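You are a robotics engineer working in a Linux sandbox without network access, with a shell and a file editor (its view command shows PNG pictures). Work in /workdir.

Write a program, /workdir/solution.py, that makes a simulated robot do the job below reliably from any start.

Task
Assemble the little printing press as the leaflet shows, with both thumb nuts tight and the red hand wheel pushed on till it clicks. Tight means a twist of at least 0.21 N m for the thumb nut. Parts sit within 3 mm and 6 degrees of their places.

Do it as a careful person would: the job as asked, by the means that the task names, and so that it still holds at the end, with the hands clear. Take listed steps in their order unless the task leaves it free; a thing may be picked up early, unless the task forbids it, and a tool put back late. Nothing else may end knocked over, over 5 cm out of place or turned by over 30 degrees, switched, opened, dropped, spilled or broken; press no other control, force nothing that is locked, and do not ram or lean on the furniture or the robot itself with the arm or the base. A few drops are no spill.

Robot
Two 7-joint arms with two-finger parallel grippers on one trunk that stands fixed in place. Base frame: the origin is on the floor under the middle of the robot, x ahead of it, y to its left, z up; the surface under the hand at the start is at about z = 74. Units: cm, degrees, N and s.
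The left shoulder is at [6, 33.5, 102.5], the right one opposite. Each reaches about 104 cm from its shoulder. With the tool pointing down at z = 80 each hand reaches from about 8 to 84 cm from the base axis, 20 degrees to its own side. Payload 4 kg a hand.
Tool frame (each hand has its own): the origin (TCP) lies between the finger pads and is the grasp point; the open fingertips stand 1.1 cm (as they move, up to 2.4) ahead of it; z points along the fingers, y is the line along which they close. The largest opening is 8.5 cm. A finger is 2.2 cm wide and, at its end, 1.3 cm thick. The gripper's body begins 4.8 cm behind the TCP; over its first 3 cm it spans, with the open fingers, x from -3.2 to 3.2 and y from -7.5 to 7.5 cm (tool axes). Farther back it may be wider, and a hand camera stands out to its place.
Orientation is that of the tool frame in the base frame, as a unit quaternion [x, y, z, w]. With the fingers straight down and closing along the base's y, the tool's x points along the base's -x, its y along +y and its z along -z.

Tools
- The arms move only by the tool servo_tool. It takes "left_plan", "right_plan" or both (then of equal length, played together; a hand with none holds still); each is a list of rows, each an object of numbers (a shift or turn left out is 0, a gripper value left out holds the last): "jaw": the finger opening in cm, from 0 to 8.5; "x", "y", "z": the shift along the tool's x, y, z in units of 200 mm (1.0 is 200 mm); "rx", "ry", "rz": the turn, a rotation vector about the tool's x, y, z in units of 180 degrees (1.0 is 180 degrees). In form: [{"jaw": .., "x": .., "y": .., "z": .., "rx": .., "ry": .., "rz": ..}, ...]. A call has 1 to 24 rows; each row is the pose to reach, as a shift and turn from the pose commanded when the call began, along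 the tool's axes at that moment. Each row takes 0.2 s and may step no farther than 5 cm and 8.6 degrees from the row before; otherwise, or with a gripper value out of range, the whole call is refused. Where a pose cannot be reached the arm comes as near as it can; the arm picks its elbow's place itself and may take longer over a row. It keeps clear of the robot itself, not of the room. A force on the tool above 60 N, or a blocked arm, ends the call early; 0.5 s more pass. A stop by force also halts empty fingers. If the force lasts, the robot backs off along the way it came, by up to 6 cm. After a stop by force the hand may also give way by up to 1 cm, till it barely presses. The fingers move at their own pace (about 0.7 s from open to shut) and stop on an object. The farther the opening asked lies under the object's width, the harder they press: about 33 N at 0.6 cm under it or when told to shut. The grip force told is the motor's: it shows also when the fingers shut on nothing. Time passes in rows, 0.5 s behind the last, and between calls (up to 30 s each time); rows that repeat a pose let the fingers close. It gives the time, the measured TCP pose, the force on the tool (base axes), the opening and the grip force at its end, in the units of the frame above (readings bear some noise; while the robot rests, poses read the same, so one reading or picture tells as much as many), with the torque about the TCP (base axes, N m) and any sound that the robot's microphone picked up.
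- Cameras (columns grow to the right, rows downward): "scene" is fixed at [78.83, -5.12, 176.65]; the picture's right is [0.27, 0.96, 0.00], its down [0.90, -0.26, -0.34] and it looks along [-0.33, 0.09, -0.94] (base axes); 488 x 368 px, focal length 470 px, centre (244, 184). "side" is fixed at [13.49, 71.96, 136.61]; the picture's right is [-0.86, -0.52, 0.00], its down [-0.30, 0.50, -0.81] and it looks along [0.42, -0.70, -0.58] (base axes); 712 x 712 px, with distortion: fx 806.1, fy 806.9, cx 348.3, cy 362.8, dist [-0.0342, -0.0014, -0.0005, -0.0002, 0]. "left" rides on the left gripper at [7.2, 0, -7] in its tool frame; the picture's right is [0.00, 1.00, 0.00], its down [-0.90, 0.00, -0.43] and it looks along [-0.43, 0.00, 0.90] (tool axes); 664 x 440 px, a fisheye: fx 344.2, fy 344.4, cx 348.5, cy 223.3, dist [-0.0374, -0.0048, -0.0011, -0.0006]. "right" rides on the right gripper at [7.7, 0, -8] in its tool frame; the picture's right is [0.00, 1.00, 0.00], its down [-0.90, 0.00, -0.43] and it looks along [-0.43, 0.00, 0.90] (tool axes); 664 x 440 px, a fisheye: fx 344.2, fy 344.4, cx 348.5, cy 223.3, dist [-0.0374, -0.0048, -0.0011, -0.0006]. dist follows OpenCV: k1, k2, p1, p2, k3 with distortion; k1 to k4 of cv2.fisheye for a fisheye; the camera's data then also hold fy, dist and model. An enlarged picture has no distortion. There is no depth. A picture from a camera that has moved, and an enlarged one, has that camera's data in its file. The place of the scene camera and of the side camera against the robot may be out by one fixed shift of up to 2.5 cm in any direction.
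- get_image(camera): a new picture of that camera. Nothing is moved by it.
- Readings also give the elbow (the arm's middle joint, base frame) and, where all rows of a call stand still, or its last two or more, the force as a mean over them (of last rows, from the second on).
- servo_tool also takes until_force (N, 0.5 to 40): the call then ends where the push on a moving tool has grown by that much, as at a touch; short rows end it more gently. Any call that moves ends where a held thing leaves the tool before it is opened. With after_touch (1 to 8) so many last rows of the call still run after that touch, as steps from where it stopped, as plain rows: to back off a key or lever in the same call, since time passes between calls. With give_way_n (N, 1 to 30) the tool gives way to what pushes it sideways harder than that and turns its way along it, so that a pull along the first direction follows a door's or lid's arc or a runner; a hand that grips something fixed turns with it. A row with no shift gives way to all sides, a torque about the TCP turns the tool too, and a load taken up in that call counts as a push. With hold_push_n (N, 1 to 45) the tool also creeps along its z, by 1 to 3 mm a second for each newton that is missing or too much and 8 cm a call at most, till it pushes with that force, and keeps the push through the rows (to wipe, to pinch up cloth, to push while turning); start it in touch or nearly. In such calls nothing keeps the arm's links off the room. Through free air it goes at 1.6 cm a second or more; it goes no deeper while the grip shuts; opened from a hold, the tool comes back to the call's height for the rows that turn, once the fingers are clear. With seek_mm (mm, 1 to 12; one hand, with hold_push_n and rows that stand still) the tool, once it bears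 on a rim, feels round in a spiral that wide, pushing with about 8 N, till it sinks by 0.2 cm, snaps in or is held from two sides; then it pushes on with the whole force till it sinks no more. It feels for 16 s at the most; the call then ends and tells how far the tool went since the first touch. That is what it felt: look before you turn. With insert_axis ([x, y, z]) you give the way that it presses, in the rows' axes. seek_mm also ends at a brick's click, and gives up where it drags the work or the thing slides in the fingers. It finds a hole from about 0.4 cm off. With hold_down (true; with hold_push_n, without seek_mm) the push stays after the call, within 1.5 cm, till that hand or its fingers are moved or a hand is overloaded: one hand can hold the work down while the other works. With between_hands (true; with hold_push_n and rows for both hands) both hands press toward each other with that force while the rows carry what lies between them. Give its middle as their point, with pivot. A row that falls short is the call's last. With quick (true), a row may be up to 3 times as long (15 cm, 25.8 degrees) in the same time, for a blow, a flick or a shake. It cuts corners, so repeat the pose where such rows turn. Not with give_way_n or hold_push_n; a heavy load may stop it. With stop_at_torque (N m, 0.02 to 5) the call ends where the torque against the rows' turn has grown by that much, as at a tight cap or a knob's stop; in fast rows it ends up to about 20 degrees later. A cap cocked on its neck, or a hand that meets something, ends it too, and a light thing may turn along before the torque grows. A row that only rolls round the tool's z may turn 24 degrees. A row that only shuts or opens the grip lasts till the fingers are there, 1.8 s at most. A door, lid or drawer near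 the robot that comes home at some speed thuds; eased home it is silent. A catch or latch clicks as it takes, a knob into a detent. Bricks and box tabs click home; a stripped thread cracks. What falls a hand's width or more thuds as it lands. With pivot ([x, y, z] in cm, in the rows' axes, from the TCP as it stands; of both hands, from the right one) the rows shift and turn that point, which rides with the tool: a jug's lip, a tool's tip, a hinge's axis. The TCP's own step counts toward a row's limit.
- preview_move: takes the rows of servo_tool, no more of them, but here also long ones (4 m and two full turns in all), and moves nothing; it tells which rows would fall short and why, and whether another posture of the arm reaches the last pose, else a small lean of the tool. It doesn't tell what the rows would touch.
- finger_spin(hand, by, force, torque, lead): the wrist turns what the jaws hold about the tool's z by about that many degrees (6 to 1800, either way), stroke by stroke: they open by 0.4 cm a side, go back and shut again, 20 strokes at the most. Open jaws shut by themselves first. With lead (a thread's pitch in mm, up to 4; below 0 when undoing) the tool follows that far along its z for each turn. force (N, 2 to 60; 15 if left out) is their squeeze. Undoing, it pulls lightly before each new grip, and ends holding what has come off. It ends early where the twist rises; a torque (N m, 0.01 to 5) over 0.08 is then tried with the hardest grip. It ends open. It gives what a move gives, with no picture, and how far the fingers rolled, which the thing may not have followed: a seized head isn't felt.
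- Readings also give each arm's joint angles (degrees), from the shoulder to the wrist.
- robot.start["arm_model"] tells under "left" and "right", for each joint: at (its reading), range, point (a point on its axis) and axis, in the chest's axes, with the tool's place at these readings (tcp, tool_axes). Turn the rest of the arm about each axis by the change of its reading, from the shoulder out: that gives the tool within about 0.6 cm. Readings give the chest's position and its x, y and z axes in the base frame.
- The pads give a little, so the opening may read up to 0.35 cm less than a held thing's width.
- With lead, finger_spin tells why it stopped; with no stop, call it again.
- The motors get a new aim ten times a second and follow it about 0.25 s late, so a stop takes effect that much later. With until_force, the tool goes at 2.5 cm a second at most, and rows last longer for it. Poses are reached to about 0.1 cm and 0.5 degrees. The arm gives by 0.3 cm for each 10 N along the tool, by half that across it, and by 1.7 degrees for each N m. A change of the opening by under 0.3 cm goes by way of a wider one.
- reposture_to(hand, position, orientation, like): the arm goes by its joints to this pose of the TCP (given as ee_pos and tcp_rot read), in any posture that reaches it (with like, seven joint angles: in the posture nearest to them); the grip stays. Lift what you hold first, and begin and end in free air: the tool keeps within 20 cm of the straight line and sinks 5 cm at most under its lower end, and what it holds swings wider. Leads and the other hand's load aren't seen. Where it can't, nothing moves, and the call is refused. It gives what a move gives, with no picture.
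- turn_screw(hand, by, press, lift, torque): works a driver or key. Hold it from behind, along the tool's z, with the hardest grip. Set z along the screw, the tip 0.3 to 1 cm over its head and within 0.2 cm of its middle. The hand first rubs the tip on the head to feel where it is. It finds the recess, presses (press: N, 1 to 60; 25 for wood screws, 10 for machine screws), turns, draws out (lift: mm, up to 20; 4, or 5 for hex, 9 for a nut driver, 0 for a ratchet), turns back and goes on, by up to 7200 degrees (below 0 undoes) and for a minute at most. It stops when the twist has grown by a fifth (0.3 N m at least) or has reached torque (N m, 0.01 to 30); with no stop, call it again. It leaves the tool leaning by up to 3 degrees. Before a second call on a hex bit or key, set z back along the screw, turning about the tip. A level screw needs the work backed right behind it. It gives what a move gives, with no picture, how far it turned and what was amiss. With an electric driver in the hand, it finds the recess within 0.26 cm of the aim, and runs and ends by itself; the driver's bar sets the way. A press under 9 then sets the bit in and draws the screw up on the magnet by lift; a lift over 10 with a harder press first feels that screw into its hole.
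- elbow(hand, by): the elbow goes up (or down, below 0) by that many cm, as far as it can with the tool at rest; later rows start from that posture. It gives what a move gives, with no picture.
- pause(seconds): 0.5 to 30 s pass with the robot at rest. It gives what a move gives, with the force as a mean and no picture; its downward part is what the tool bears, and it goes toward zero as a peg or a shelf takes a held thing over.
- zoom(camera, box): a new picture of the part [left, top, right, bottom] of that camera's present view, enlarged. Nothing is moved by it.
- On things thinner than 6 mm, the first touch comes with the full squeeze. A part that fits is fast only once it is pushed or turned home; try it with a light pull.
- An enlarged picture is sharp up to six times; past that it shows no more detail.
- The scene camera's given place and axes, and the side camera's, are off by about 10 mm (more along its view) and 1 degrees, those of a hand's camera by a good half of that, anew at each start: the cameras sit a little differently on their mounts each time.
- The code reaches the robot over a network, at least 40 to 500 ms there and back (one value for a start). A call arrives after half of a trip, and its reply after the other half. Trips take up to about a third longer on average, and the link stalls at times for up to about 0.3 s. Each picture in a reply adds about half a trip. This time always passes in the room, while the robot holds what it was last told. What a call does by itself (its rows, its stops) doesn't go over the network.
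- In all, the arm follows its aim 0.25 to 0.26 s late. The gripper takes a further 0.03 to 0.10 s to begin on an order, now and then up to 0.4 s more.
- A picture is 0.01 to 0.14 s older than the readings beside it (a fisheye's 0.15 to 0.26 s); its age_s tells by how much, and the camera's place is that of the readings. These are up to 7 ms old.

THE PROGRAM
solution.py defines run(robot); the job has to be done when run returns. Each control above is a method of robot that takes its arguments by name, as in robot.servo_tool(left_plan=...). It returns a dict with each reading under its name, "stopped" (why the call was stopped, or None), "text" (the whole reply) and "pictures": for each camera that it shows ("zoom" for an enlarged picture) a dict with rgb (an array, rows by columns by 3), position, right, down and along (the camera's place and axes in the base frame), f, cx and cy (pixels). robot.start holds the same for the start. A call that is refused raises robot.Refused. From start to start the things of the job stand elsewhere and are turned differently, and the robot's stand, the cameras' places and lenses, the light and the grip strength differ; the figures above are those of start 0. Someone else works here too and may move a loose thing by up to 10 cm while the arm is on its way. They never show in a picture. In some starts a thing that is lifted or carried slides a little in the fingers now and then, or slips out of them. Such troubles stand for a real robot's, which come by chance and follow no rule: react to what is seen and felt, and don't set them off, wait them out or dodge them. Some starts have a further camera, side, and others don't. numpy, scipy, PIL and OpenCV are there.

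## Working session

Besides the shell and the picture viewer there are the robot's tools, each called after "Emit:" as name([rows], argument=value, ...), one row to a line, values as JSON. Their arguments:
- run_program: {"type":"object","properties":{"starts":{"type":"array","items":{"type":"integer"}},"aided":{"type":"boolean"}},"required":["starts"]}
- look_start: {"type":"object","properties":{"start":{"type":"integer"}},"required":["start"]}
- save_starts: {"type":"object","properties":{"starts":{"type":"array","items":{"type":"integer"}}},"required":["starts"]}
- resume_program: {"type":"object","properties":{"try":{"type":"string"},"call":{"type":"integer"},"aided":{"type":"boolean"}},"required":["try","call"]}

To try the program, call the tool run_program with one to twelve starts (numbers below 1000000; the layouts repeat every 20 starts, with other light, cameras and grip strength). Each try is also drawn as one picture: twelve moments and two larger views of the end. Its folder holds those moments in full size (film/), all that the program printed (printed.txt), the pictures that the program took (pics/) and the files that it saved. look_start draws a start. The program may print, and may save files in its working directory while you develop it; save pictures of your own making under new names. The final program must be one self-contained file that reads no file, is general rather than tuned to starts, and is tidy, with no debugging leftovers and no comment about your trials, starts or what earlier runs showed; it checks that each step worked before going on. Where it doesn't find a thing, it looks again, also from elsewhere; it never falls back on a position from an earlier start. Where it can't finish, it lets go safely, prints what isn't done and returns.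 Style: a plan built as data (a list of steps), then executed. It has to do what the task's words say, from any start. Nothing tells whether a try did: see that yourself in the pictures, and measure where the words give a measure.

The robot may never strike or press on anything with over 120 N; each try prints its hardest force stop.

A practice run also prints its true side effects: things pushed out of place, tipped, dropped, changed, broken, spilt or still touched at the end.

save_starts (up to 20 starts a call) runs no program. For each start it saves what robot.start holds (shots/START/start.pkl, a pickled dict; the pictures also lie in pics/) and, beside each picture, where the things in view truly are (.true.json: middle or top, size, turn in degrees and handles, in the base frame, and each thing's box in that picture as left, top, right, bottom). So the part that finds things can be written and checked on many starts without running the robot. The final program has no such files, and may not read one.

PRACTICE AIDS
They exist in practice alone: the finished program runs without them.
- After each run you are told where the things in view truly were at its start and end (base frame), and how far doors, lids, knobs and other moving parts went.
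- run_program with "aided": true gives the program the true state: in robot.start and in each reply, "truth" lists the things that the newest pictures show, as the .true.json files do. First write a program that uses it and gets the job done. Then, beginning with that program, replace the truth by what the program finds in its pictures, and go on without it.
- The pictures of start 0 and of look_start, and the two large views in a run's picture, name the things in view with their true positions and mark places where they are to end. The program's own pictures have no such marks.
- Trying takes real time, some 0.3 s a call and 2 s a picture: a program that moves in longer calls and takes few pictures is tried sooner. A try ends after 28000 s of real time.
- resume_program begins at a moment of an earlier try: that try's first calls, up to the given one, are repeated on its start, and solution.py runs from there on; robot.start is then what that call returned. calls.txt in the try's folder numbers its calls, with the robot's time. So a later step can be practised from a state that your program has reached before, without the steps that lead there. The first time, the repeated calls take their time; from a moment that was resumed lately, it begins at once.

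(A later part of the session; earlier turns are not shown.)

```bash
cd /workdir; cat src/e_bench.py
```

```text
# --------------------------------------------------------------------------------------- the bench

CLEAR_HEIGHT = 112
CALIBRATION_VIEWS = ((-90, 52), (-90, 2), (-180, 25), (-270, 25), (-60, 45), (-135, 10), (-120, 45))
OUTLOOKS = (((48, 41, -90), (48, 13, -90)),
            ((40, 30, -180), (56, 36, -270), (54, 4, -270), (36, 8, -90)))


@dataclass
class Find:
    """A part seen at a pose, with the enlarged and the whole pictures of it."""
    part: Part
    pose: np.ndarray
    views: list
    wholes: list


class Bench:
    """What is known about the work on the table, and the ways of looking at it."""

    def __init__(self, robot):
        readings = dict(robot.start)
        self.arms = [Arm(robot, name, readings) for name in ("left", "right")]
        self.robot, self.scene_error = robot, np.eye(4)
        self.frame = self.board = self.leaflet = self.active = self.reference = None
        self.seated, self.survey, self.recent = [], [], []
        self.terrain = self.skyline = Terrain(101)

    @property
    def press(self):
        """The frame and the parts seated in it, as shapes with their poses."""
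        return [(FRAME, self.frame)] + [(part.shape, self.frame @ T) for part, T in self.seated]

    def remap(self):
        """Maps what stands on the table; ways also keep clear of what may still lie in the cradles."""
        level = self.board[2, 3] - BOARD_THICKNESS
        bodies = [(BOARD, self.board), (CRADLES, self.board), (LEAFLET, self.leaflet)] + self.press
        self.terrain, self.skyline = Terrain(level, bodies), Terrain(level, bodies + [(CRADLED, self.board)])

    def way(self, arm, goal, start=None, laden=None, via=()):
        """A way for an empty hand, or for one with these points of hand and load. A load is carried
        low, so that it has not far to fall."""
        if laden is None:
            return arm.way(goal, self.skyline, hand_points(*ALL_OPENINGS), BOARD_LEVEL + 7.5, start)
        return arm.way(goal, self.skyline, laden, BOARD_LEVEL + 3.3, start, via, low=True)

    def ways(self, goal):
        """Ways to a goal for an empty hand: for the arm at work from where it is, then for either
        arm from its parking place."""
        arms = sorted(self.arms, key=lambda arm: (arm is not self.active, -arm.side * goal[1, 3]))
        for arm, start in [(arm, None) for arm in arms if arm is self.active] + [(arm, arm.parked) for arm in arms]:
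            way = self.way(arm, goal, start)
            if way:
                way.parks_first = start is not None
                yield way

    def go(self, way, opening):
        """Takes an empty hand along a way; the fingers move only where they are clear of everything."""
        arm, (up, across, down) = way.arm, way.legs
        if way.parks_first and arm is self.active:
            self.park(arm)
        self.use(arm)
        arm.travel([up])
        arm.travel([across], opening)
        if abs(arm.gap - opening) > 0.3:
            arm.set_jaw(opening)
        arm.travel([down])

    def way_round(self, arm, goal, laden):
        """A way for a loaded hand that passes over the press, and by the table's edge, as little as it can."""
        def cost(via):
            stations = np.array([ends[0], *via, ends[1]])
            x, y, _ = polyline(stations, np.linspace(0, 1, 60)).T
            over = (abs(x) < 7) & (abs(y) < 11)
            return length(stations) * np.mean(1 + 8 * over + 6 * (over & (abs(y) < 4.5)) + 2 * (x < -9))

        direct = self.way(arm, goal, laden=laden)
        if not direct:
            return None
        ends = apply(inv(self.frame), [arm.pose[:3, 3], goal[:3, 3]]) * (1, 1, 0)
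        posts = box((-8, 0, 9.5), (-13, 0, 13), [0])
        via = min((via for count in range(4) for via in permutations(posts, count)), key=cost)
        via = [apply(self.frame, post)[:2] for post in via]
        return self.way(arm, goal, laden=laden, via=via) or direct

    def park(self, arm):
        """Raises an arm and takes it to its own side, in a posture with room on every joint."""
        arm.travel([route(arm.pose, shift(z=max(0, CLEAR_HEIGHT - arm.pose[2, 3])) @ arm.pose)])
        for _ in range(4):
            try:
                arm.command("reposture_to", hand=arm.name, position=[34, 48 * arm.side, CLEAR_HEIGHT],
                            orientation=[1, 0, 0, 0], like=[-25, 0, 0, 90, 0, 85, 25])
                break
            except self.robot.Refused:
                upright = aligning(arm.pose[:3, 2], -UP)[:3, :3] @ arm.pose[:3, :3]
                arm.move(pose(0.7 * arm.pose[:3, 3] + 0.3 * np.array([34, 48 * arm.side, CLEAR_HEIGHT + 8]), upright), 4.0)
        else:
            raise Setback(f"the {arm.name} arm cannot be parked")
        arm.parked, self.active = (arm.pose, arm.joints), None
        note("parked", arm.name, arm.pose[:3, 3], arm.joints) #DBG

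    def use(self, arm):
        """Gives the room over the table to one arm, or to none."""
        if self.active not in (arm, None):
            self.park(self.active)
        self.active = arm

    def visit(self, arm, goals):
        """Takes the open hand to the first of the goals that is free and within reach."""
        goals = list(goals)
        for start, goal in product((None, arm.parked) if arm is self.active else (None,), goals):
            free = self.terrain.clears(apply(goal, hand_points(*ALL_OPENINGS)), 1.5, 1.0)
            way = free and self.way(arm, goal, start)
            if way:
                way.parks_first = start is not None
                self.go(way, 8.5)
                return True
        return False

    def overview(self):
        """The fixed camera's picture of the table, with both arms out of the way."""
        self.use(None)
        self.arms[0].command("pause", seconds=0.5)
        picture = self.robot.get_image(camera="scene")["pictures"]["scene"]
        return View(picture, None, self.scene_error @ camera_pose(picture))

    def look_round(self, outlooks):
        """Takes whole pictures of the table from above."""
        self.survey, self.recent = [], []
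        for arm in sorted(self.arms, key=lambda arm: arm is not self.active):
            for x, y, yaw in outlooks:
                target = np.array([x, y * arm.side, BOARD_LEVEL])
                if self.visit(arm, (arm.aimed(target, -UP, height, (yaw + swing) * arm.side, 13)
                                    for swing in (0, 180, -30, 30) for height in (43, 47, 38))):
                    self.survey.append(arm.look())
                note("outlook", arm.name, arm.pose[:3, 3], arm.joints) #DBG

    def prepare(self):
        """Finds the frame, the board and the leaflet, and calibrates the cameras."""
        for arm in self.arms:
            self.park(arm)
        for outlooks in OUTLOOKS:
            self.look_round(outlooks)
            self.board = self.frame = frame_among(self.survey, Plan((48, 0, BOARD_LEVEL + 0.7), (32, 50), 0.4))
            if self.frame is not None:
                self.leaflet = leaflet_in(self.survey, Plan(apply(self.frame, (22, 0, -0.3)), (12, 40), 0.25), self.frame)
            if self.leaflet is not None:
                break
        else:
            raise Setback("the press frame and its leaflet are not to be seen")
        note("frame", self.frame[:3, 3], heading(self.frame), "leaflet", self.leaflet[:3, 3], heading(self.leaflet)) #DBG
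        self.remap()
        for arm in sorted(self.arms, key=lambda arm: arm is not self.active):
            self.calibrate(arm)
        self.board = fit(BOARD, self.frame, self.survey, (1.5, 1.0, 0.6, 0.3), (0, 0, 1e6, 1e9, 1e9, 0))
        note("board", (inv(self.frame) @ self.board)[:3, 3], heading(self.board)) #DBG
        self.remap()
        view = self.overview()
        seen = frame_among([view], Plan(self.board[:3, 3], (16, 20), 0.4))
        seen = self.board if seen is None else pose(seen[:3, 3], self.board[:3, :3])
        self.scene_error = self.board @ inv(fit(BOARD, seen, [view], (3, 2, 1.5, 1, 0.6), (0, 0, 0, 1e6, 1e6, 0)))

    def calibrate(self, arm):
        """Finds where the arm's camera really sits, from views of the frame from several sides."""
        views, seen = [], []
        for yaw, pitch in CALIBRATION_VIEWS:
            centre = apply(self.frame, (0, 0, 3))
            sight = apply(turn("z", yaw * arm.side) @ turn("y", -pitch), -UP)
            if not self.visit(arm, (arm.aimed(centre, sight, distance, yaw * arm.side, pitch + 7)
                                    for distance in (29, 34))):
                continue
            view = arm.look(centre, 13.5 if views else 16)
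            T, score = frame_in(view, self.frame)
            note("calibration", arm.name, yaw, pitch, T[:3, 3], score, arm.joints) #DBG
            if score > 0.55:
                views.append(view)
                seen.append(T)
                self.frame = shift(*T[:2, 3], BOARD_LEVEL) @ turn("z", heading(T))
            if len(views) < 4:
                continue
            equations = np.vstack([np.c_[np.eye(3), -view.camera[:3, :3]] for view in views])
            solution = np.linalg.lstsq(equations, np.hstack([T[:3, 3] for T in seen]), rcond=None)[0]
            arm.mount = arm.stated_mount @ pose(solution[3:])
            T = fit(FRAME, pose(solution[:3], self.frame[:3, :3]), views,
                    (0.5, 0.4, 0.3, 0.2, 0.12, 0.08, 0.06), calibrate=True)
            note("calibrated", arm.name, T[:3, 3], np.degrees(rotvec(T)), (inv(arm.stated_mount) @ arm.mount)[:3, 3], [support(FRAME, T, [view]) for view in views]) #DBG
            if min(support(FRAME, T, [view]) for view in views) > 0.5:
                arm.board = np.median([board_colour(view, T) for view in views], axis=0)
                self.frame = shift(*T[:3, 3]) @ turn("z", heading(T))
                return self.remap()
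            arm.mount = arm.stated_mount
        raise Setback(f"the {arm.name} camera could not be calibrated")

    def viewpoints(self, arm, target, radius, taken):
        """Poses from which to look at a place, the least hidden by the press first, all well away
        from the views already taken."""
        rim, now, goals = target + lathe([(0, min(radius, 3.0))], sides=8), arm.pose, []
        for lean, bearing in product((18, 30), range(0, 360, 45)):
            sight = apply(turn("z", bearing) @ turn("y", lean), -UP)
            if any(sight @ unit(target - view.eye) > np.cos(np.radians(30)) for view in taken):
                continue
            hidden = sum(shape.hides(apply(inv(T), target - 25 * sight), apply(inv(T), rim)).sum()
                         for shape, T in self.press)
            for farther, swing in product((0, 6, 14), (0, 45, -45, 90, -90, 180)):
                yaw = heading(now @ DOWN) + swing
                ahead = np.degrees(np.arcsin(apply(turn("z", -yaw), sight)[0]))
                goal = arm.aimed(target, sight, 20 + radius * 0.7 + farther, yaw, np.clip(ahead + 8, 8, 35))
                goals.append((3 * hidden + farther + abs(swing) / 20 + 0.1 * apart(goal, now) + 40 * (1 + sight[2]), goal))
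        return [goal for _, goal in sorted(goals, key=lambda pair: pair[0])]

    def close_views(self, first, target, radius, margin=2.5, taken=()):
        """Enlarged pictures of a place from two new sides, by the first arm if it can; whole ones are kept too."""
        views, self.recent = [], []
        for _ in range(2):
            if not any(self.visit(arm, self.viewpoints(arm, target, radius, [*taken, *views]))
                       for arm in sorted(self.arms, key=lambda arm: arm is not first)):
                return []
            first = self.active
            views.append(first.look(target, radius + margin, self.press))
            self.recent.append(first.look(bodies=self.press + [(LEAFLET, self.leaflet)], settled=True))
        return views

    def examine(self, part, place, scope):
        """Looks closely at a place; gives the part if it lies within the scope of it. What is doubtful
        or off the middle is looked at again."""
        offset = place[1] - self.frame[1, 3] / 2
        arm = self.active if self.active and abs(offset) < 4 else self.arms[int(offset < 0)]
        views = []
        for again in range(3):
            views = self.close_views(arm, place, part.shape.radius, scope + 0.7, views[:1])
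            if not views:
                return None
            T, score = identify(part, views, place, self.levels(place, scope), scope, self.possible)
            note("examined", part.name, place, T[:3, 3], heading(T), tilt(T[:3, 2]), score, self.active.name, self.active.joints) #DBG
            if score < part.sure - 0.28 or any(other is part and apart(self.frame @ seat, T) < 1
                                               for other, seat in self.seated):
                return None
            moved = norm((T[:3, 3] - place)[:2])
            if (score > part.sure - 0.08 and moved < 2.2) or (again and moved < 0.3 and score > part.sure - 0.18):
                for view in self.recent:
                    view.blockers.append((part.shape, T))
                return Find(part, T, views, list(self.recent))
            place, scope = T[:3, 3], 1.8
        return None

    def possible(self, part, T, slack):
        """Whether a part could lie at a pose without sinking into the table, the board or the press."""
        corners, core = apply(T, part.shape.corners), apply(shift(z=part.sinks) @ T, 0.6 * part.shape.corners)
        on_board = BOARD.holds(apply(inv(self.board), corners) * (1, 1, 0) - (0, 0, BOARD_THICKNESS / 2), 0.2)
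        return (corners[:, 2] > self.board[2, 3] - BOARD_THICKNESS * ~on_board - slack - 0.1).all() and \
            not any(shape.holds(apply(inv(at), core), slack).any() for shape, at in self.press)

    def levels(self, place, scope):
        """The heights of the surfaces on which something near a place may rest."""
        heights = self.terrain.under(place + box(*[np.arange(-scope, scope + 0.1, 0.4)] * 2, [0]))
        heights = np.r_[heights, np.repeat(self.board[2, 3] + np.array([-BOARD_THICKNESS, 0, 0.6]), 3)]
        bins, counts = np.unique(np.rint(heights / 0.6), return_counts=True)
        return [np.median(heights[np.rint(heights / 0.6) == k]) for k in bins[counts > 2]]

    def leads(self, part, near, lost):
        """Places worth a look, each with its scope: where the part was last known unless it was lost
        there, where the table has changed since the step began, and where the part's colour shows."""
        plan = Plan(apply(self.board, (4, 0, 1.3)), (27, 58), 0.3)
        if near is not None:
            if not lost:
                yield near, 1.8
            spots = plan.points.reshape(-1, 3)
            spots = np.c_[spots[:, :2], self.terrain.under(spots) + 0.8]
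            yield from ((place, 3.0) for place in changes(self.reference, self.overview(), spots, near)[:5])
        tried = []
        for outlooks in (None, *OUTLOOKS):
            if outlooks:
                self.look_round(outlooks)
            for _ in range(3 if outlooks else 2):
                places = sightings(part, self.survey + self.recent, plan, self.board,
                                   self.press + [(LEAFLET, self.leaflet)])
                places = [place for place in places if all(norm(place - other) > 2 for other in tried)][:1]
                tried += places
                yield from ((place, 1.8) for place in places)

    def locate(self, part, near=None, lost=False):
        for place, scope in self.leads(part, near, lost):
            found = self.examine(part, place, scope)
            if found:
                return found
        raise DeadEnd(f"the {part.name} is not to be seen")

    def forget(self, part, T):
        """Blanks a part that has been taken away in the pictures at hand."""
        for view in self.survey + self.recent:
            view.blockers.append((part.shape, T))

    def refit_frame(self, views, part, at):
        """Measures the loose frame anew in pictures that also show a part at some pose; tells whether
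        it still stands about where it did."""
        views = [view.among([*self.press[1:], (part.shape, at)]) for view in views]
        T = fit(FRAME, self.frame, views, (0.4, 0.25, 0.12, 0.08, 0.06), (1, 1, 60, 1e6, 1e6, 50))
        score = support(FRAME, T, views)
        note("refit", (inv(self.frame) @ T)[:3, 3], heading(inv(self.frame) @ T), score) #DBG
        if score > 0.35:
            self.frame = T
        return score > 0.35

    def frame_near(self, views, scope):
        """How well the frame's best pose within the scope of where it stood is borne out, and that pose."""
        guesses = [((self.frame @ turn("z", yaw))[:3, :3], [self.frame[2, 3]]) for yaw in np.linspace(-4, 4, 31) * scope]
        fits = []
        for T in [self.frame] + search(FRAME, views, apply(self.frame, (0, 0, 1)), guesses, scope)[:4]:
            views = [view.among([(part.shape, T @ seat) for part, seat in self.seated]) for view in views]
            T = fit(FRAME, T, views, (0.6, 0.4, 0.25, 0.12, 0.08), (0, 0, 1e4, 1e7, 1e7, 0))
            fits.append((support(FRAME, T, views, 0.08 + 0.005 * scope), T))
        return max(fits, key=lambda pair: pair[0])

    def find_frame(self, arm):
        """Looks for the frame closely where it stood; failing that, widely and then closely again."""
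        for scope in (1.5, 12.0, 1.5):
            views = self.close_views(arm, apply(self.frame, (0, 0, 3)), 9 + scope)
            score, T = self.frame_near(views, scope) if views else (0, self.frame)
            note("frame found", scope, (inv(self.frame) @ T)[:3, 3], heading(inv(self.frame) @ T), score) #DBG
            if score > 0.35:
                self.frame = T
                self.remap()
                if scope < 2:
                    return
        raise Setback("the press frame is not to be seen")
```

```bash
cd /workdir; head -c 29000 src/f_job.py
```

```text
# ----------------------------------------------------------------------------------------- the job

SPARE_OPENING, NARROW_OPENING, LET_GO_OPENING = 1.4, 0.6, 1.0
ATTEMPTS = 16
IN_PLACE, IN_LINE = 0.25, 4.5
THREAD_PITCH, TIGHTENING_TWIST = 1.25, 0.3
SLIDES = sorted(product((0, -0.4, 0.4), (0, 0.3, 0.6, 1.0), (0, -7, 7), (0, -8, 8)),
                key=lambda slide: norm(np.divide(slide, (0.3, 0.5, 6, 6))))[:40]
SLIDES += [*product((-0.8, 0.8, -1.3, 1.3), [0], [0], [0]), *product([0], (0, 0.4), (-14, 14, -22, 22), [0])]
MISSEATINGS = [(0, np.eye(4)), (0.5, np.eye(4)),
               *[(0.25, turn(axis, lean)) for axis, lean in product("xy", (-6, 6))],
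               *[(0.3, shift(0.4 * x, 0.4 * y) @ turn("y", -9 * x) @ turn("x", 9 * y))
                 for x, y in ((1, 0), (-1, 0), (0, 1), (0, -1))],
               *[(0, shift(y=side * y)) for y, side in product(np.arange(0.5, 3.1, 0.5), (-1, 1))]]


@dataclass
class Step:
    words: str
    part: Part
    seat: np.ndarray            # the part's place, in the axes of what carries it
    entry: float                # how far before that place it first meets the press
    action: str = "set_in"      # how it is put there, unless it is there already ...
    finish: str = "confirm"     # ... and what is done once it has been let go
    enough: float = IN_PLACE    # how near to its place it must be for that
    nicety: float = None        # for a part that can be straightened, how far off it may lie before it is
    carrier: "Step" = None      # the step that seats what carries it, if that is not the frame
    way_in: tuple = (0, 0, -1)


@dataclass
class Grasp:
    """A pose of the tool at which to take a part."""
    cost: float
    tool: np.ndarray
    opening: float
    grip: Grip
    final: bool                 # whether the part can be seated with it


@dataclass
class Hold:
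    """A part in the fingers, with its pose in the tool's axes."""
    part: Part
    arm: Arm
    width: float
    inside: np.ndarray
    chances: int                # how many more times seating it may be tried with this hold
    frame_checked: bool = False

    @property
    def pose(self):
        return self.arm.pose @ self.inside

    @property
    def lost(self):
        return self.arm.gap < 0.5

    def slid(self, aside=0.0, out=0.0, pitch=0.0, roll=0.0):
        """The part's pose in the tool's axes if it has slid and turned between the fingertips."""
        tips = shift(z=fingertip(self.width))
        return shift(aside, 0, out) @ tips @ turn("y", pitch) @ turn("x", roll) @ inv(tips) @ self.inside

    @property
    def points(self):
        """Points of the hand and of the part in it, which may sag."""
        load = np.r_[self.part.shape.points, self.part.shape.corners]
        return np.vstack([hand_points(self.width), *(apply(self.slid(pitch=sag), load) for sag in (-8, 8))])


class Assembler(Bench):
    """Fetches the parts and fits them."""

    def __init__(self, robot):
        super().__init__(robot)
        self.refused = robot.Refused
        self.hold = self.last_seen = None
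        self.tried, self.lost, self.doubtful = [], False, False

    def seat(self, step):
        carriers = [T for part, T in self.seated if step.carrier and part is step.carrier.part]
        return self.frame @ (carriers[0] if carriers else np.eye(4)) @ step.seat

    def way_in(self, step):
        return self.frame[:3, :3] @ step.way_in

    def before(self, step, distance):
        """The shift that goes back by this distance along the step's way in."""
        return pose(-distance * self.way_in(step))

    def remaining(self, step, T):
        """How far a part at this pose has still to go; infinite unless it lies on its way in."""
        offset = (self.seat(step) - T)[:3, 3]
        left = max(0.0, offset @ self.way_in(step))
        astray = norm(offset - left * self.way_in(step))
        return left if astray < IN_PLACE and step.part.skew(T, self.seat(step)) < IN_LINE else np.inf

    def fits(self, tool, width, spare, above=0.1, beside=0.1):
        """Whether the hand has room at a pose, shut on a part and opened from it."""
        return all(self.terrain.clears(apply(tool, hand_points(min(8.5, opening))), above, beside)
                   for opening in (width, width + spare))

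    def seatings(self, step, inside, width, leeway=0.0):
        """The part's twin places that the hand can serve with the part held like this, the hand most upright first."""
        seats = self.seat(step) @ np.array(step.part.equals)
        for lean, seat in sorted(((tilt(-(seat @ inv(inside))[:3, 2]), seat) for seat in seats), key=lambda pair: pair[0]):
            if lean < MOST_LEAN and self.fits(shift(z=leeway) @ seat @ inv(inside), width, LET_GO_OPENING, 0.05, 0.05):
                yield seat

    def grasps(self, step, found, grip, asides, clutter):
        """The ways of taking a part with a grip. Those cost least that can seat it, then those that right it."""
        part = found.part
        for hand, cost in grip.hands(part.shape.corners, asides):
            tool = found.pose @ hand
            lean = tilt(-tool[:3, 2])
            spares = [spare for spare in (SPARE_OPENING, NARROW_OPENING)
                      if lean < MOST_LEAN and self.fits(tool, grip.width, spare, 0.05, 0.05)]
            if not spares:
                continue
            seat = next(self.seatings(step, inv(hand), grip.width), None) if grip in part.grips else None
            if seat is None:
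                cost += 25 + part.rests(found.pose, hand, grip.width)[0][0] / 2
            else:
                cost += tilt(-(seat @ hand)[:3, 2]) / 6
            cost += lean / 12 + sum(20 for other in self.tried if apart(tool, other) < 1.2 and
                                    abs(tool[:3, 1] @ other[:3, 1]) > 0.9)
            for spare in spares:
                opening = min(8.5, grip.width + spare)
                yield Grasp(cost + 6 * (spare < SPARE_OPENING) + clutter.cost(apply(tool, sparse_hand_points(opening))),
                            tool, opening, grip, seat is not None)

    def approaches(self, step, found):
        """The grasps that an arm can reach, and carry on to the seat if they are meant to, with their
        ways. The choice is widened while nothing good turns up."""
        part, clutter = found.part, Clutter(found.wholes, self.board)
        every_grip = part.grips + part.rough_grips(found.pose)
        for grips, asides, limit in ((part.grips, [0], 25), (every_grip, [0], 100),
                                     (every_grip, [0, -0.6, 0.6, -1.1, 1.1], np.inf)):
            grasps = [grasp for grip in grips for grasp in self.grasps(step, found, grip, asides, clutter) if grasp.cost < limit]
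            note("grasps", len(grasps), sorted(grasp.cost for grasp in grasps)[:8]) #DBG
            for grasp in sorted(grasps, key=lambda grasp: grasp.cost)[:200]:
                start, inside, width = grasp.tool @ shift(z=-4), inv(grasp.tool) @ found.pose, grasp.grip.width
                if not self.terrain.clears(apply(start, hand_points(grasp.opening)), 0.1, 0.1):
                    continue
                laden = np.r_[hand_points(width), apply(inside, part.shape.corners)]
                hovers = [self.before(step, step.entry + 1) @ seat @ inv(inside) for seat in self.seatings(step, inside, width)]
                for way in self.ways(start):
                    onward = (self.way(way.arm, hover, (start, way.joints), laden) for hover in hovers)
                    if way.arm.room(way.arm.follow(way.joints, [grasp.tool])[1]) > JOINT_ROOM / 2 and \
                            (not grasp.final or any(onward)):
                        yield way, grasp

    def take(self, found, way, grasp):
        """Looks at a part once more from just before the grasp, and shuts the fingers on it."""
        part, arm, grip, start = found.part, way.arm, grasp.grip, grasp.tool @ shift(z=-4)
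        note("grasp", arm.name, grasp.tool[:3, 3], heading(grasp.tool @ DOWN), tilt(-grasp.tool[:3, 2]), grip.width, grasp.opening, grasp.final, grasp.cost) #DBG
        self.tried.append(grasp.tool)
        self.go(way, grasp.opening)
        arm.settle(start, 0.12)
        view = arm.look(found.pose[:3, 3], part.shape.radius + 1, self.press)
        T = part.unrolled(fit(part.shape, found.pose, found.views + [view], (0.15, 0.08, 0.06), NO_TILTING), found.pose)
        note("again", (T - found.pose)[:3, 3], support(part.shape, T, [view])) #DBG
        if support(part.shape, T, [view], 0.08) < 0.35:
            self.lost = True
            self.forget(part, found.pose)
            self.recent.append(arm.look(settled=True))
            raise Setback(f"the {part.name} has moved")
        tool = T @ inv(found.pose) @ grasp.tool
        try:
            arm.travel([route(arm.pose, tool @ shift(z=-1.2), 0.5)], until_force=5)
            arm.travel([route(arm.pose, tool, 0.25)], until_force=5)
            arm.set_jaw(0)
            note("shut", (inv(tool) @ arm.pose)[:3, 3], arm.gap, arm.reading("ft_force")) #DBG
            if not grip.holds_at(arm.gap):
                raise Setback(f"the fingers did not close on the {part.name}")
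        except Setback:
            arm.set_jaw(grasp.opening)
            arm.move(start)
            raise
        inside = inv(arm.pose) @ T
        inside = shift(y=-apply(inside, grip.centre)[1]) @ inside
        self.hold = Hold(part, arm, grip.width if grasp.final else arm.gap, inside, 2 if grasp.final else 0)

    def pick(self, step, found):
        """Takes a part up and measures it in the fingers."""
        part = found.part
        way, grasp = next(self.approaches(step, found), (None, None))
        if not way:
            raise Setback(f"the {part.name} cannot be grasped where it lies")
        self.take(found, way, grasp)
        away = self.before(step, 3) if self.remaining(step, found.pose) < step.entry else shift(z=3)
        if way.arm.move(away @ way.arm.pose, 0.5, until_force=12)["stopped"] and not self.hold.lost:
            self.let_go()
            raise Setback(f"the {part.name} does not come away")
        if grasp.final:
            self.tried.pop()
        self.forget(part, found.pose)
        self.measure_hold()

    def measure_hold(self):
        """Measures where the part lies in the fingers, in which it may have slid."""
        hold = self.hold
        part, arm = hold.part, hold.arm
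        view = arm.look(hold.pose[:3, 3], part.shape.radius + 1.2)
        if hold.lost:
            raise Setback(f"the {part.name} has slipped out of the fingers")
        guesses = [view.tool @ hold.slid(*slide) for slide in SLIDES]
        T, score = best_fit(part.shape, guesses, [view], (0.3, 0.3, 1, 3, 1, 3), 0.25, view.tool[:3, :3])
        inside = part.unrolled(inv(view.tool) @ T, hold.inside)
        note("in hand", inside[:3, 3], "moved", (inside - hold.inside)[:3, 3], np.degrees(rotvec(inside @ inv(hold.inside))), score, arm.gap) #DBG
        if score < 0.4:
            hold.chances = 0
            raise Setback(f"the {part.name} cannot be made out in the fingers")
        hold.inside = inside

    def bring(self, step):
        """Carries the held part to just before its place; gives the tool's pose for having it seated."""
        hold = self.hold
        arm = hold.arm
        self.use(arm)
        for seat in sorted(self.seatings(step, hold.inside, hold.width, 0.15),
                           key=lambda seat: angle(seat, hold.pose) + 10 * tilt(-(seat @ inv(hold.inside))[:3, 2])):
            hover = self.before(step, step.entry + 1) @ seat @ inv(hold.inside)
            way = self.way_round(arm, hover, hold.points)
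            if way:
                break
        else:
            hold.chances = 0
            raise Setback(f"the {hold.part.name} cannot be seated as it is held")
        twin = inv(self.seat(step)) @ seat
        arm.travel(way.legs[:2])
        arm.travel([route(arm.pose, hover, 0.5)], until_force=8)
        self.measure_hold()
        view = arm.look(hold.pose[:3, 3], max(7.0, hold.part.shape.radius + 1.2), settled=True)
        if not self.refit_frame([view], hold.part, hold.pose) and not hold.frame_checked:
            hold.chances, hold.frame_checked = hold.chances + 1, True
            self.find_frame(next(other for other in self.arms if other is not arm))
            raise Setback("the press frame had to be looked for")
        return self.seat(step) @ twin @ inv(hold.inside)

    def feed(self, step, tool, enough):
        """Moves the held part in under a force guard, feeling for the way where it catches, until it
        is no farther than enough from its place; gives the tool's pose on the way in at that depth."""
        arm, way_in = self.hold.arm, self.way_in(step)
        arm.settle(self.before(step, step.entry + 0.7) @ tool, 0.1)
        arm.settle(self.before(step, step.entry + 0.25) @ tool)
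        note("entry", (arm.pose - self.before(step, step.entry + 0.25) @ tool)[:3, 3], angle(arm.pose, tool), arm.joints) #DBG
        for force in (4, 8, 0, 8, 0):
            if force:
                if (tool - arm.pose)[:3, 3] @ way_in < 1.2 or not arm.move(self.before(step, 0.7) @ tool, 0.16, until_force=force)["stopped"]:
                    reply = arm.move(self.before(step, -0.4) @ tool, 0.08, until_force=force)
            else:
                reply = arm.servo([{}] * 3, hold_push_n=10, seek_mm=3, insert_axis=(way_in @ arm.pose[:3, :3]).tolist())
                tool = pose((arm.pose - tool)[:3, 3] - (arm.pose - tool)[:3, 3] @ way_in * way_in) @ tool
                note(reply["text"]) #DBG
            left = (tool - arm.pose)[:3, 3] @ way_in
            note("fed", force, left, (arm.pose - tool)[:3, 3], arm.reading("ft_force"), arm.readings.get("heard")) #DBG
            if left < enough:
                return self.before(step, left) @ tool
        arm.move(self.before(step, step.entry + 1) @ tool, 0.5)
        raise Setback(f"the {step.part.name} caught on its way in")

    def let_go(self, rise=3.0):
        """Opens the fingers and draws them back; gives the pose in which the part was left."""
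        hold, self.hold = self.hold, None
        left_at = hold.pose
        self.last_seen = left_at[:3, 3]
        hold.arm.set_jaw(hold.width + LET_GO_OPENING)
        hold.arm.travel([route(hold.arm.pose, hold.arm.pose @ shift(z=-rise), 1.0)])
        return left_at

    def set_in(self, step):
        tool = self.feed(step, self.bring(step), step.enough - 0.03)
        self.hold.arm.settle(self.before(step, 0.05) @ tool, 0.06)
        note("centred", (self.hold.arm.pose - tool)[:3, 3], self.hold.arm.reading("ft_force")) #DBG
        return self.let_go()

    def push_on(self, step):
        """Pushes the wheel on to its journal until it clicks."""
        arm, tool = self.hold.arm, self.bring(step)
        arm.sounds.clear()
        self.feed(step, tool, 0.6)
        for force in (6, 10, 14):
            if not arm.sounds:
                arm.move(self.before(step, -0.3) @ tool, 0.08, until_force=force)
                note("push", force, (arm.pose - tool)[:3, 3], arm.reading("ft_force"), arm.sounds) #DBG
        if not arm.sounds:
            arm.move(self.before(step, step.entry + 1) @ tool, 0.3)
            raise Setback("the hand wheel did not click")
        return self.let_go(4.5)

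    def inspect(self, step, T):
        """Measures from two sides a part that was left at about this pose; gives it if it is in or near its place."""
        part, seat = step.part, self.seat(step)
        views = self.close_views(self.active, seat[:3, 3], part.shape.radius, max(1.5, 7 - part.shape.radius))
        if not views:
            return None
        guess = pose(seat[:3, 3], T[:3, :3]) if part.axle == "z" else part.nearest(seat, T)
        guesses = [self.before(step, short) @ guess @ error for short, error in MISSEATINGS]
        T, score = best_fit(part.shape, guesses, views, (1, 1, 5, 4, 4, 1), 0.04)
        self.refit_frame(views, part, T)
        note("confirm", part.name, (T - self.seat(step))[:3, 3], part.skew(T, self.seat(step)), score) #DBG
        return Find(part, part.unrolled(T, guess), views, list(self.recent)) if score > 0.35 else None

    def straighten(self, step, found):
        """Shifts a part that lies just beside its place into it, hardly lifting it."""
        way, grasp = next((pair for pair in self.approaches(step, found) if pair[1].final), (None, None))
        if not way:
            return
        self.take(found, way, grasp)
        self.tried.pop()
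        arm, tool = way.arm, self.seat(step) @ inv(self.hold.inside)
        try:
            for goal in (self.before(step, 0.25) @ arm.pose, self.before(step, 0.3) @ tool, tool):
                arm.move(goal, 0.1, until_force=6)
            if apart(arm.pose, tool) < 0.2:
                arm.settle(self.before(step, 0.05) @ tool)
            note("straightened", (arm.pose - tool)[:3, 3], arm.reading("ft_force")) #DBG
        finally:
            self.let_go()

    def confirm(self, step, T):
        """Checks by eye that a part left at about this pose sits in its place, and takes it into the press."""
        found = self.inspect(step, T)
        for _ in range(2 if step.nicety else 0):
            if found and max(apart(found.pose, self.seat(step)), self.remaining(step, found.pose)) > step.nicety:
                self.straighten(step, found)
                found = self.inspect(step, T)
        if not found or self.remaining(step, found.pose) > IN_PLACE:
            self.doubtful = True
            raise Setback(f"the {step.part.name} does not sit in its place")
        seat = step.part.nearest(self.seat(step), found.pose)
        seat[:2, 3] = found.pose[:2, 3]
        self.seated.append((step.part, inv(self.frame) @ seat))
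        self.remap()

    def review(self, step):
        """Measures a seated part anew, and straightens it if it has strayed."""
        known, self.seated = self.seated, [(part, T) for part, T in self.seated if part is not step.part]
        try:
            self.remap()
            self.confirm(step, self.seat(step))
        except (Setback, self.refused):
            self.seated = known
            self.remap()
            raise

    def tighten(self, step, T):
        """Runs a nut that stands on its stud down until it is tight."""
        arm, width = self.active, step.part.grips[0].width
        centre = np.r_[self.seat(step)[:2, 3], T[2, 3] - 0.2 + fingertip(width)]
        grasps = sorted((pose(centre) @ turn("z", heading(T) + yaw) @ DOWN for yaw in range(0, 360, 30)),
                        key=lambda grasp: angle(grasp, arm.pose))
        options = [(way, grasp) for grasp in grasps for way in self.ways(shift(z=2.5) @ grasp)]
        if not options:
            raise Setback("the thumb nut is out of reach")
        way, grasp = min(options, key=lambda option: option[0].parks_first)
        arm = way.arm
        self.go(way, width + SPARE_OPENING)
        try:
            arm.travel([route(arm.pose, grasp, 0.4)], until_force=5)
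            arm.settle(grasp, 0.07)
            for _ in range(6):
                reply = arm.command("finger_spin", hand=arm.name, by=1080, lead=THREAD_PITCH, torque=TIGHTENING_TWIST)
                note("spun", arm.pose[:3, 3], reply.get("fingers rolled"), arm.reading("ft_force"), arm.joints, reply["stopped"], reply.get("heard")) #DBG
                if reply["stopped"] and self.holds_fast(arm, width):
                    break
            else:
                raise Setback("the thumb nut does not come tight")
        finally:
            arm.set_jaw(width + SPARE_OPENING)
            arm.move(shift(z=3) @ arm.pose)
        self.confirm(step, arm.pose @ DOWN)

    def holds_fast(self, arm, width):
        """Twists the nut between the open fingers in small steps; tells whether it withstands the twist."""
        arm.roll(-36, rows=5)
        arm.set_jaw(0)
        if abs(arm.gap - width) > 0.35:
            raise Setback("the thumb nut is not on its stud")
        twists = [0.0, 0.0]
        while len(twists) < 22 and np.mean(sorted(twists)[-2:]) < 0.9 * TIGHTENING_TWIST:
            arm.roll(2)
            twists.append(arm.reading("torque")[2])
        note("twists", twists, arm.gap, arm.sounds) #DBG
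        arm.set_jaw(width + SPARE_OPENING)
        return np.mean(sorted(twists)[-2:]) >= 0.9 * TIGHTENING_TWIST

    def awkwardness(self, part, T, clutter):
        """A cost for how hard it will be to take a part that lies on its side from the side of its top."""
        top = part.top(T)
        if not 30 < tilt(top) < 150:
            return 0.0
        tool = pose(T[:3, 3]) @ turn("z", np.degrees(np.arctan2(top[1], top[0]))) @ turn("y", 45) @ DOWN @ shift(z=-3.5)
        tool = tool @ turn("z", 180 * (tool[2, 0] < 0))
        free = self.fits(tool, 4.0, SPARE_OPENING) and any(arm.reaches(tool) for arm in self.arms)
        return 40 * (not free) + 15 * abs(top[0]) + clutter.cost(apply(tool, sparse_hand_points(5.4)))

    def lay_poses(self):
        """Poses of the tool that lay the held part on a free spot of the board, the best first: as nearly
        upright as the hand allows, and away from where taking it has been tried."""
        hold = self.hold
        part, clutter = hold.part, Clutter(self.recent + self.survey, self.board)
        ring = np.vstack([lathe([(0.3, r)], sides=int(6 * r) + 1) for r in np.arange(0.0, part.shape.radius + 3.5, 1.0)])
        spots = [(300 * clutter.at(spot + ring).mean() + 0.2 * norm(spot - hold.pose[:3, 3])
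                  + 15 * sum(norm(spot - tool[:3, 3]) < 6 for tool in self.tried), spot)
                 for spot in apply(self.board, box(np.arange(-6, 15, 2), np.arange(-32, 33, 2), [0]))
                 if self.terrain.clears(spot + ring)]
        fingers = sparse_hand_points(min(8.5, hold.width + LET_GO_OPENING))
        for _, up in part.rests(hold.pose, inv(hold.inside), hold.width):
            rest, options = shift(z=-(part.shape.corners @ up).min()) @ aligning(up, UP), []
            for (cost, spot), swing in product(sorted(spots, key=lambda pair: pair[0])[:60], range(-135, 181, 45)):
                T = pose(spot) @ turn("z", heading(hold.pose @ inv(rest)) + swing) @ rest
                tool = T @ inv(hold.inside)
                if hold.arm.reaches(tool) and self.fits(shift(z=0.5) @ tool, hold.width, LET_GO_OPENING):
                    cost += abs(swing) / 45 + clutter.cost(apply(tool, fingers)) + self.awkwardness(part, T, clutter)
                    options.append((cost, tool))
            yield from (tool for _, tool in sorted(options, key=lambda pair: pair[0]))

    def lay_down(self):
        hold = self.hold
        arm = hold.arm
        self.use(arm)
        for tool in self.lay_poses():
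            way = self.way_round(arm, shift(z=2) @ tool, hold.points)
            if way:
                arm.travel(way.legs[:2])
                arm.travel([route(arm.pose, shift(z=2) @ tool, 0.5)], until_force=8)
                arm.move(shift(z=-0.5) @ tool, 0.12, until_force=4)
                note("laid", hold.pose[:3, 3], tilt(hold.pose[:3, 2]), (arm.pose - tool)[:3, 3], tilt(-arm.pose[:3, 2])) #DBG
                return self.let_go()
        raise Setback(f"there is no room to lay the {hold.part.name} down")

    def attempt(self, step):
        """Takes a step on from wherever it stands; tells whether it is done."""
        finish = getattr(self, step.finish)
        if self.hold and self.hold.lost:
            self.last_seen, self.hold, self.lost = self.hold.pose[:3, 3], None, True
        if self.doubtful and not self.hold:
            self.find_frame(self.active)
            if step.carrier:
                self.review(step.carrier)
            self.doubtful = False
        if not step.action:
            self.review(step)
            return True
        if not self.hold:
            found = self.locate(step.part, self.last_seen, self.lost)
            self.last_seen, self.lost = found.pose[:3, 3], False
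            if self.remaining(step, found.pose) < step.enough:
                finish(step, found.pose)
                return True
            self.pick(step, found)
        if not self.hold.chances:
            self.lay_down()
            return False
        self.hold.chances -= 1
        try:
            left_at = getattr(self, step.action)(step)
        except Setback:
            self.doubtful = True
            raise
        finish(step, left_at)
        return True

    def carry_out(self, step):
        """Does one step, trying again after each setback."""
        self.last_seen, self.tried, self.reference = None, [], self.overview()
        for _ in range(ATTEMPTS):
            try:
                if self.attempt(step):
                    return
            except (Setback, self.refused) as setback:
                print(f"{step.words}: {setback}")
                note("SETBACK", setback, [arm.pose[:3, 3] for arm in self.arms if arm is self.active]) #DBG
                self.arms[0].command("pause", seconds=1)
        raise DeadEnd("it did not work in several tries")

    def stand_clear(self):
        """Puts down what is still held and takes the hands away."""
        if self.hold and not self.hold.lost:
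            self.lay_down()
        self.use(None)


BED_STEP = Step("lay the bed on the steel roller", PRESS_BED, shift(z=4.7), 0.4, nicety=0.11)
FERN_STEP = Step("set the fern block in the bed", FERN_BLOCK, shift(0, -5.61, 0.8), 0.45, enough=0.13, carrier=BED_STEP)
PLAN = [
    Step("lay the steel roller in the lower slots", STEEL_ROLLER, shift(z=2.7), 8.0),
    BED_STEP,
    FERN_STEP,
    Step("lay the rubber roller in the upper slots", RUBBER_ROLLER, shift(z=7.6), 3.0),
    Step("slide the far bearing in", BRASS_BEARING, shift(4.21, 0, 9.0), 1.65),
    Step("slide the near bearing in", BRASS_BEARING, shift(-4.21, 0, 9.0), 1.65),
    Step("set the top plate on the studs", TOP_PLATE, shift(z=10.35), 2.5),
    Step("screw the far thumb nut tight", THUMB_NUT, shift(4.2, 2, 11.7), 1.5, finish="tighten", enough=1.15),
    Step("screw the near thumb nut tight", THUMB_NUT, shift(-4.2, -2, 11.7), 1.5, finish="tighten", enough=1.15),
    Step("push the hand wheel on", HAND_WHEEL, shift(-7.1, 0, 7.6), 1.9, "push_on", way_in=(1, 0, 0)),
    replace(BED_STEP, words="see that the bed has stayed in its place", action=None, nicety=0.18),
    replace(FERN_STEP, words="see that the fern block has stayed in the bed", action=None, nicety=0.23),
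]


def run(robot):
    assembler, left = Assembler(robot), list(PLAN)
    try:
        assembler.prepare()
        while left:
            note("STEP", left[0].words) #DBG
            assembler.carry_out(left[0])
            left.pop(0)
    except (Setback, DeadEnd, robot.Refused) as setback:
        print(f"Giving up: {setback}")
    try:
        assembler.stand_clear()
    except (Setback, robot.Refused) as setback:
        print(f"The hands could not be taken away: {setback}")
    print("Not done: " + "; ".join(step.words for step in left) if left else "The press is assembled.")
```

```bash
cd /workdir; tail -c +29001 src/f_job.py; cat dev/hook.py
```

```text
# ---- development harness
import pickle as _pk, traceback as _tb, time as _tm, glob as _gl, json as _js
def _entries(fn):
    with open(fn, 'rb') as f:
        while True:
            try: yield _pk.load(f)
            except EOFError: return
class _Log:
    def __init__(s, robot, replay=None):
        s.r, s.Refused, s.start, s.log, s.n, s.count, s.f = robot, robot.Refused, robot.start, [], 0, 0, open('log.pkl', 'wb')
        if replay:
            s.replay, s.count = _entries(replay[0] + '/log.pkl'), replay[1]
            s.start = next(s.replay)
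        _pk.dump(s.start, s.f)
    def __getattr__(s, name):
        def call(**kw):
            s.n += 1
            if s.n <= s.count:
                n0, k0, packed = next(s.replay)
                assert n0 == name, (s.n, n0, name)
                r = dict(packed, pictures={c: dict(p, rgb=cv2.imdecode(p['rgb'], 1)) for c, p in packed['pictures'].items()})
            else:
                try: r = getattr(s.r, name)(**kw)
                except s.Refused:
                    s.n -= 1
                    raise
                if r.get('t', 0) > CAP: raise TimeoutError('time cap')
                packed = dict(r, pictures={c: dict(p, rgb=cv2.imencode('.png', p['rgb'])[1]) for c, p in r['pictures'].items()})
            _pk.dump((name, kw, packed), s.f); s.f.flush()
            s.log.append((name, None, {k: r[k] for k in ('t', 'truth') if k in r}))
            return r
        return call
_nf = open('notes.txt', 'w')
def _fm(a):
    if isinstance(a, np.ndarray): return '[' + ' '.join(_fm(float(x)) for x in a.ravel()) + ']'
    if isinstance(a, (float, np.floating)): return f'{a:.2f}'.rstrip('0').rstrip('.')
    if isinstance(a, (list, tuple)): return '[' + ' '.join(map(_fm, a)) + ']'
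    return str(a)
def note(*a):
    t = next((r['t'] for _, _, r in LOG.log[::-1] if 't' in r), 0)
    _nf.write(f'#{LOG.n} {t:.0f}s ' + ' '.join(map(_fm, a)) + '\n'); _nf.flush()
def _verdict(robot):
    th = robot.get_image(camera='scene').get('truth')
    if not th: return
    F = next(t for r in [{'truth': th}] + [r for _, _, r in LOG.log[::-1]] for t in r.get('truth') or [] if 'frame' in t['name'])
    T = shift(*F['centre'][:2], 74.6) @ turn('z', (F['yaw'] + 180) % 180 - 90)
    want = {'steel': [(0, 0, 2.7)], 'bed': [(0, 0, 4.7)], 'fern': [(0, -5.61, 5.5)], 'rubber': [(-1.2, 0, 7.6)], 'bearing': [(4.2, 0, 9), (-4.2, 0, 9)],
            'plate': [(0, 0, 10.35)], 'nut': [(4.2, 2, 11.7), (-4.2, -2, 11.7)], 'wheel': [(-7.2, 0, 7.6)]}
    out = []
    for t in th:
        for k, ps in want.items():
            if k in t['name']:
                e = norm(apply(inv(T), t['centre']) - ps, axis=1).min()
                out.append(f"{k} {e:.2f}/{t['yaw'] - F['yaw']:.0f}/{t['tilt']}")
    note('VERDICT', F['centre'], F['yaw'], '; '.join(out))
def _truth(name):
    for _, _, r in LOG.log[::-1][:3]:
        for t in r.get('truth') or []:
            if name in t['name']: note('   truth', t['name'], t['centre'], t['yaw'], t['tilt'])
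        if r.get('truth'): return
if DROPS:
    _bring, _travel, _state = Assembler.bring, Arm.travel, dict(armed=False, done=set())
    def _b(self, step):
        rng = _state.setdefault('rng', np.random.default_rng(int(LOG.start['pictures']['scene']['rgb'].sum())))
        if step.words not in _state['done']:
            _state['done'].add(step.words)
            _state['armed'] = rng.random() < DROPS.get(step.part.name, 0)
        _state['name'] = step.part.name
        try: return _bring(self, step)
        finally: _state['armed'] = False
    def _t(self, legs, *a, **k):
        if not _state['armed'] or len(legs) < 2: return _travel(self, legs, *a, **k)
        _state['armed'] = False
        poses, rng = legs[0] + legs[1], _state['rng']
        n = len(poses) if rng.random() < 0.25 else int(rng.integers(len(legs[0]), len(poses) + 1))
        self.play(legs[0])
        if n > len(legs[0]): self.play(poses[len(legs[0]):n])
        self.play(route(self.pose, self.pose @ turn('y', rng.normal() * 10) @ turn('x', rng.normal() * 10)))
        self.set_jaw(8.5); self.set_jaw(0)
        LOG.get_image(camera='scene'); note('INJECTED', self.pose[:3, 3]); _truth(_state['name'].split()[0])
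        raise Setback('injected drop')
    Assembler.bring, Arm.travel = _b, _t
_run = run
def run(robot):
    global LOG
    LOG = _Log(robot, REPLAY)
    t0 = _tm.time()
    try: _run(LOG)
    except Exception: print(_tb.format_exc())
    finally:
        try: _verdict(robot)
        except Exception: note('no verdict')
        print('calls', LOG.n, 'real', round(_tm.time() - t0), 'cpu', round(_tm.process_time()))
        print('peak MB', __import__('resource').getrusage(0).ru_maxrss // 1024)
```

```bash
cd /workdir; cat dev/n.sh; for s in 228 229 230 236; do echo "== $s"; grep -E 'STEP|SETBACK|laid|VERDICT' runs/021_start$s/notes.txt | cut -c1-170; done; echo; grep -h twists runs/021_start*/notes.txt | cut -c1-170
```

```text
#!/bin/bash
# n.sh run start from-pattern [lines] [exclude]
grep '^#' /workdir/runs/$1_start$2/notes.txt | sed -n "/$3/,\$p" | grep -v -E "calibrat|outlook|parked|refit|entry|${5:-zzzz}" | sed -E -e 's/; the commanded pose.*\[\[/ [[/' -e 's/the (left|right) arm was stopped: //' -e 's/ (left|right) \[[-0-9. ]*\]$/ \1/' | cut -c1-170 | head -${4:-30}
== 228
#49 104s STEP lay the steel roller in the lower slots
#105 208s STEP lay the bed on the steel roller
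#122 246s SETBACK the press bed has moved [[50.76 39.44 81.07]]
#182 353s STEP set the fern block in the bed
#232 428s STEP lay the rubber roller in the upper slots
#285 514s STEP slide the far bearing in
#314 612s laid [38.13 -26.92 77.38] 0.27 [-0.1 0.1 1.97] 28.31
#365 678s STEP slide the near bearing in
#474 981s SETBACK the bearing has slipped out of the fingers [[41.57 41.96 80.96]]
#476 984s SETBACK the left arm was stopped: stopped in row 1 (left hand): the held thing left the tool; the commanded pose is now the measured one [[41.58 41.98 81.02]]
#530 1055s STEP set the top plate on the studs
#579 1128s STEP screw the far thumb nut tight
#640 1394s STEP screw the near thumb nut tight
#707 1669s STEP push the hand wheel on
#755 1746s STEP see that the bed has stayed in its place
#769 1774s STEP see that the fern block has stayed in the bed
== 229
#49 114s STEP lay the steel roller in the lower slots
#104 205s STEP lay the bed on the steel roller
#135 304s laid [51.03 35.07 82.47] 59.45 [-0.03 0.14 -0.13] 60.86
#165 377s SETBACK the press bed has moved [[50.53 49.27 81.21]]
#194 438s laid [50.98 35.09 83.68] 59.85 [-0.03 0.1 1.12] 60.53
#297 723s STEP set the fern block in the bed
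#323 778s SETBACK the left arm was stopped: stopped in row 13 (left hand): the held thing left the tool; the commanded pose is now the measured one [[37.29 8.58 88.44]]
#394 882s STEP lay the rubber roller in the upper slots
#446 974s STEP slide the far bearing in
#497 1055s STEP slide the near bearing in
#521 1133s SETBACK the fingers did not close on the bearing [[67.84 34.79 80.75]]
#574 1214s STEP set the top plate on the studs
#626 1310s STEP screw the far thumb nut tight
#704 1610s STEP screw the near thumb nut tight
#804 1978s STEP push the hand wheel on
#853 2064s STEP see that the bed has stayed in its place
#866 2090s STEP see that the fern block has stayed in the bed
== 230
#49 105s STEP lay the steel roller in the lower slots
#100 187s STEP lay the bed on the steel roller
#151 272s STEP set the fern block in the bed
#193 375s SETBACK the fern block caught on its way in [[45.05 -0.45 83.47]]
#221 408s SETBACK the fern block does not sit in its place [[40.33 -10.01 90.27]]
#290 539s STEP lay the rubber roller in the upper slots
#346 636s STEP slide the far bearing in
#395 719s STEP slide the near bearing in
#420 765s SETBACK the fingers did not close on the bearing [[34.52 16.17 82.09]]
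#456 856s laid [43.16 27.18 75.47] 0.26 [0.01 0.06 0.03] 1.62
#506 914s STEP set the top plate on the studs
#558 1000s STEP screw the far thumb nut tight
#620 1270s STEP screw the near thumb nut tight
#680 1529s STEP push the hand wheel on
#729 1606s STEP see that the bed has stayed in its place
#742 1630s STEP see that the fern block has stayed in the bed
== 236
#48 111s STEP lay the steel roller in the lower slots
#100 184s STEP lay the bed on the steel roller
#151 274s STEP set the fern block in the bed
#203 350s STEP lay the rubber roller in the upper slots
#258 435s STEP slide the far bearing in
#310 514s STEP slide the near bearing in
#364 598s STEP set the top plate on the studs
#410 691s SETBACK the top plate does not sit in its place [[56.3 11.17 97.22]]
#437 732s STEP screw the far thumb nut tight
#504 999s STEP screw the near thumb nut tight
#572 1288s STEP push the hand wheel on
#625 1368s STEP see that the bed has stayed in its place
#637 1388s STEP see that the fern block has stayed in the bed

#450 913s twists [0 0 0.2 0.36] 2.95 []
#510 1177s twists [0 0 0.32 0.36] 2.94 []
#523 1037s twists [0 0 0.25 0.28 0.26] 3 [thud]
#584 1309s twists [0 0 0.35 0.38] 2.9 []
#629 1228s twists [0 0 0.31 0.35] 2.94 []
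#698 1506s twists [0 0 0.24 0.28 0.45] 2.94 []
#515 1054s twists [0 0 0.25 0.44] 2.94 []
#573 1329s twists [0 0 0.32 0.37] 2.93 []
#629 1385s twists [0 0 0.29 0.37] 2.93 []
#696 1661s twists [0 0 0.27 0.3] 2.95 []
#692 1596s twists [0 0 0.15 0.18 0.12 0.07 -0.08 -0.06 0.19 0.21 0.24 0.35] 2.77 []
#791 1965s twists [0 0 0.28 0.31] 2.88 []
#609 1261s twists [0 0 0.3 0.37] 2.91 []
#669 1520s twists [0 0 0.29 0.41] 2.97 []
#548 1233s twists [0 0 0.27 0.36] 2.89 []
#613 1521s twists [0 0 0.36 0.31] 2.93 []
#455 991s twists [0 0 0.37 0.28] 2.92 []
#523 1293s twists [0 0 0.29 0.32] 2.92 []
#493 990s twists [0 0 0.3 0.34] 2.93 []
#560 1278s twists [0 0 0.36 0.25] 2.93 []
#520 998s twists [0 0 0.32 0.42] 2.93 []
#583 1272s twists [0 0 0.26 0.28] 2.92 []
#505 1013s twists [0 0 0.36 0.27] 2.99 []
#585 1313s twists [0 0 0.18 0.19 0.25 0.26 0.21 0.32] 2.75 []
```

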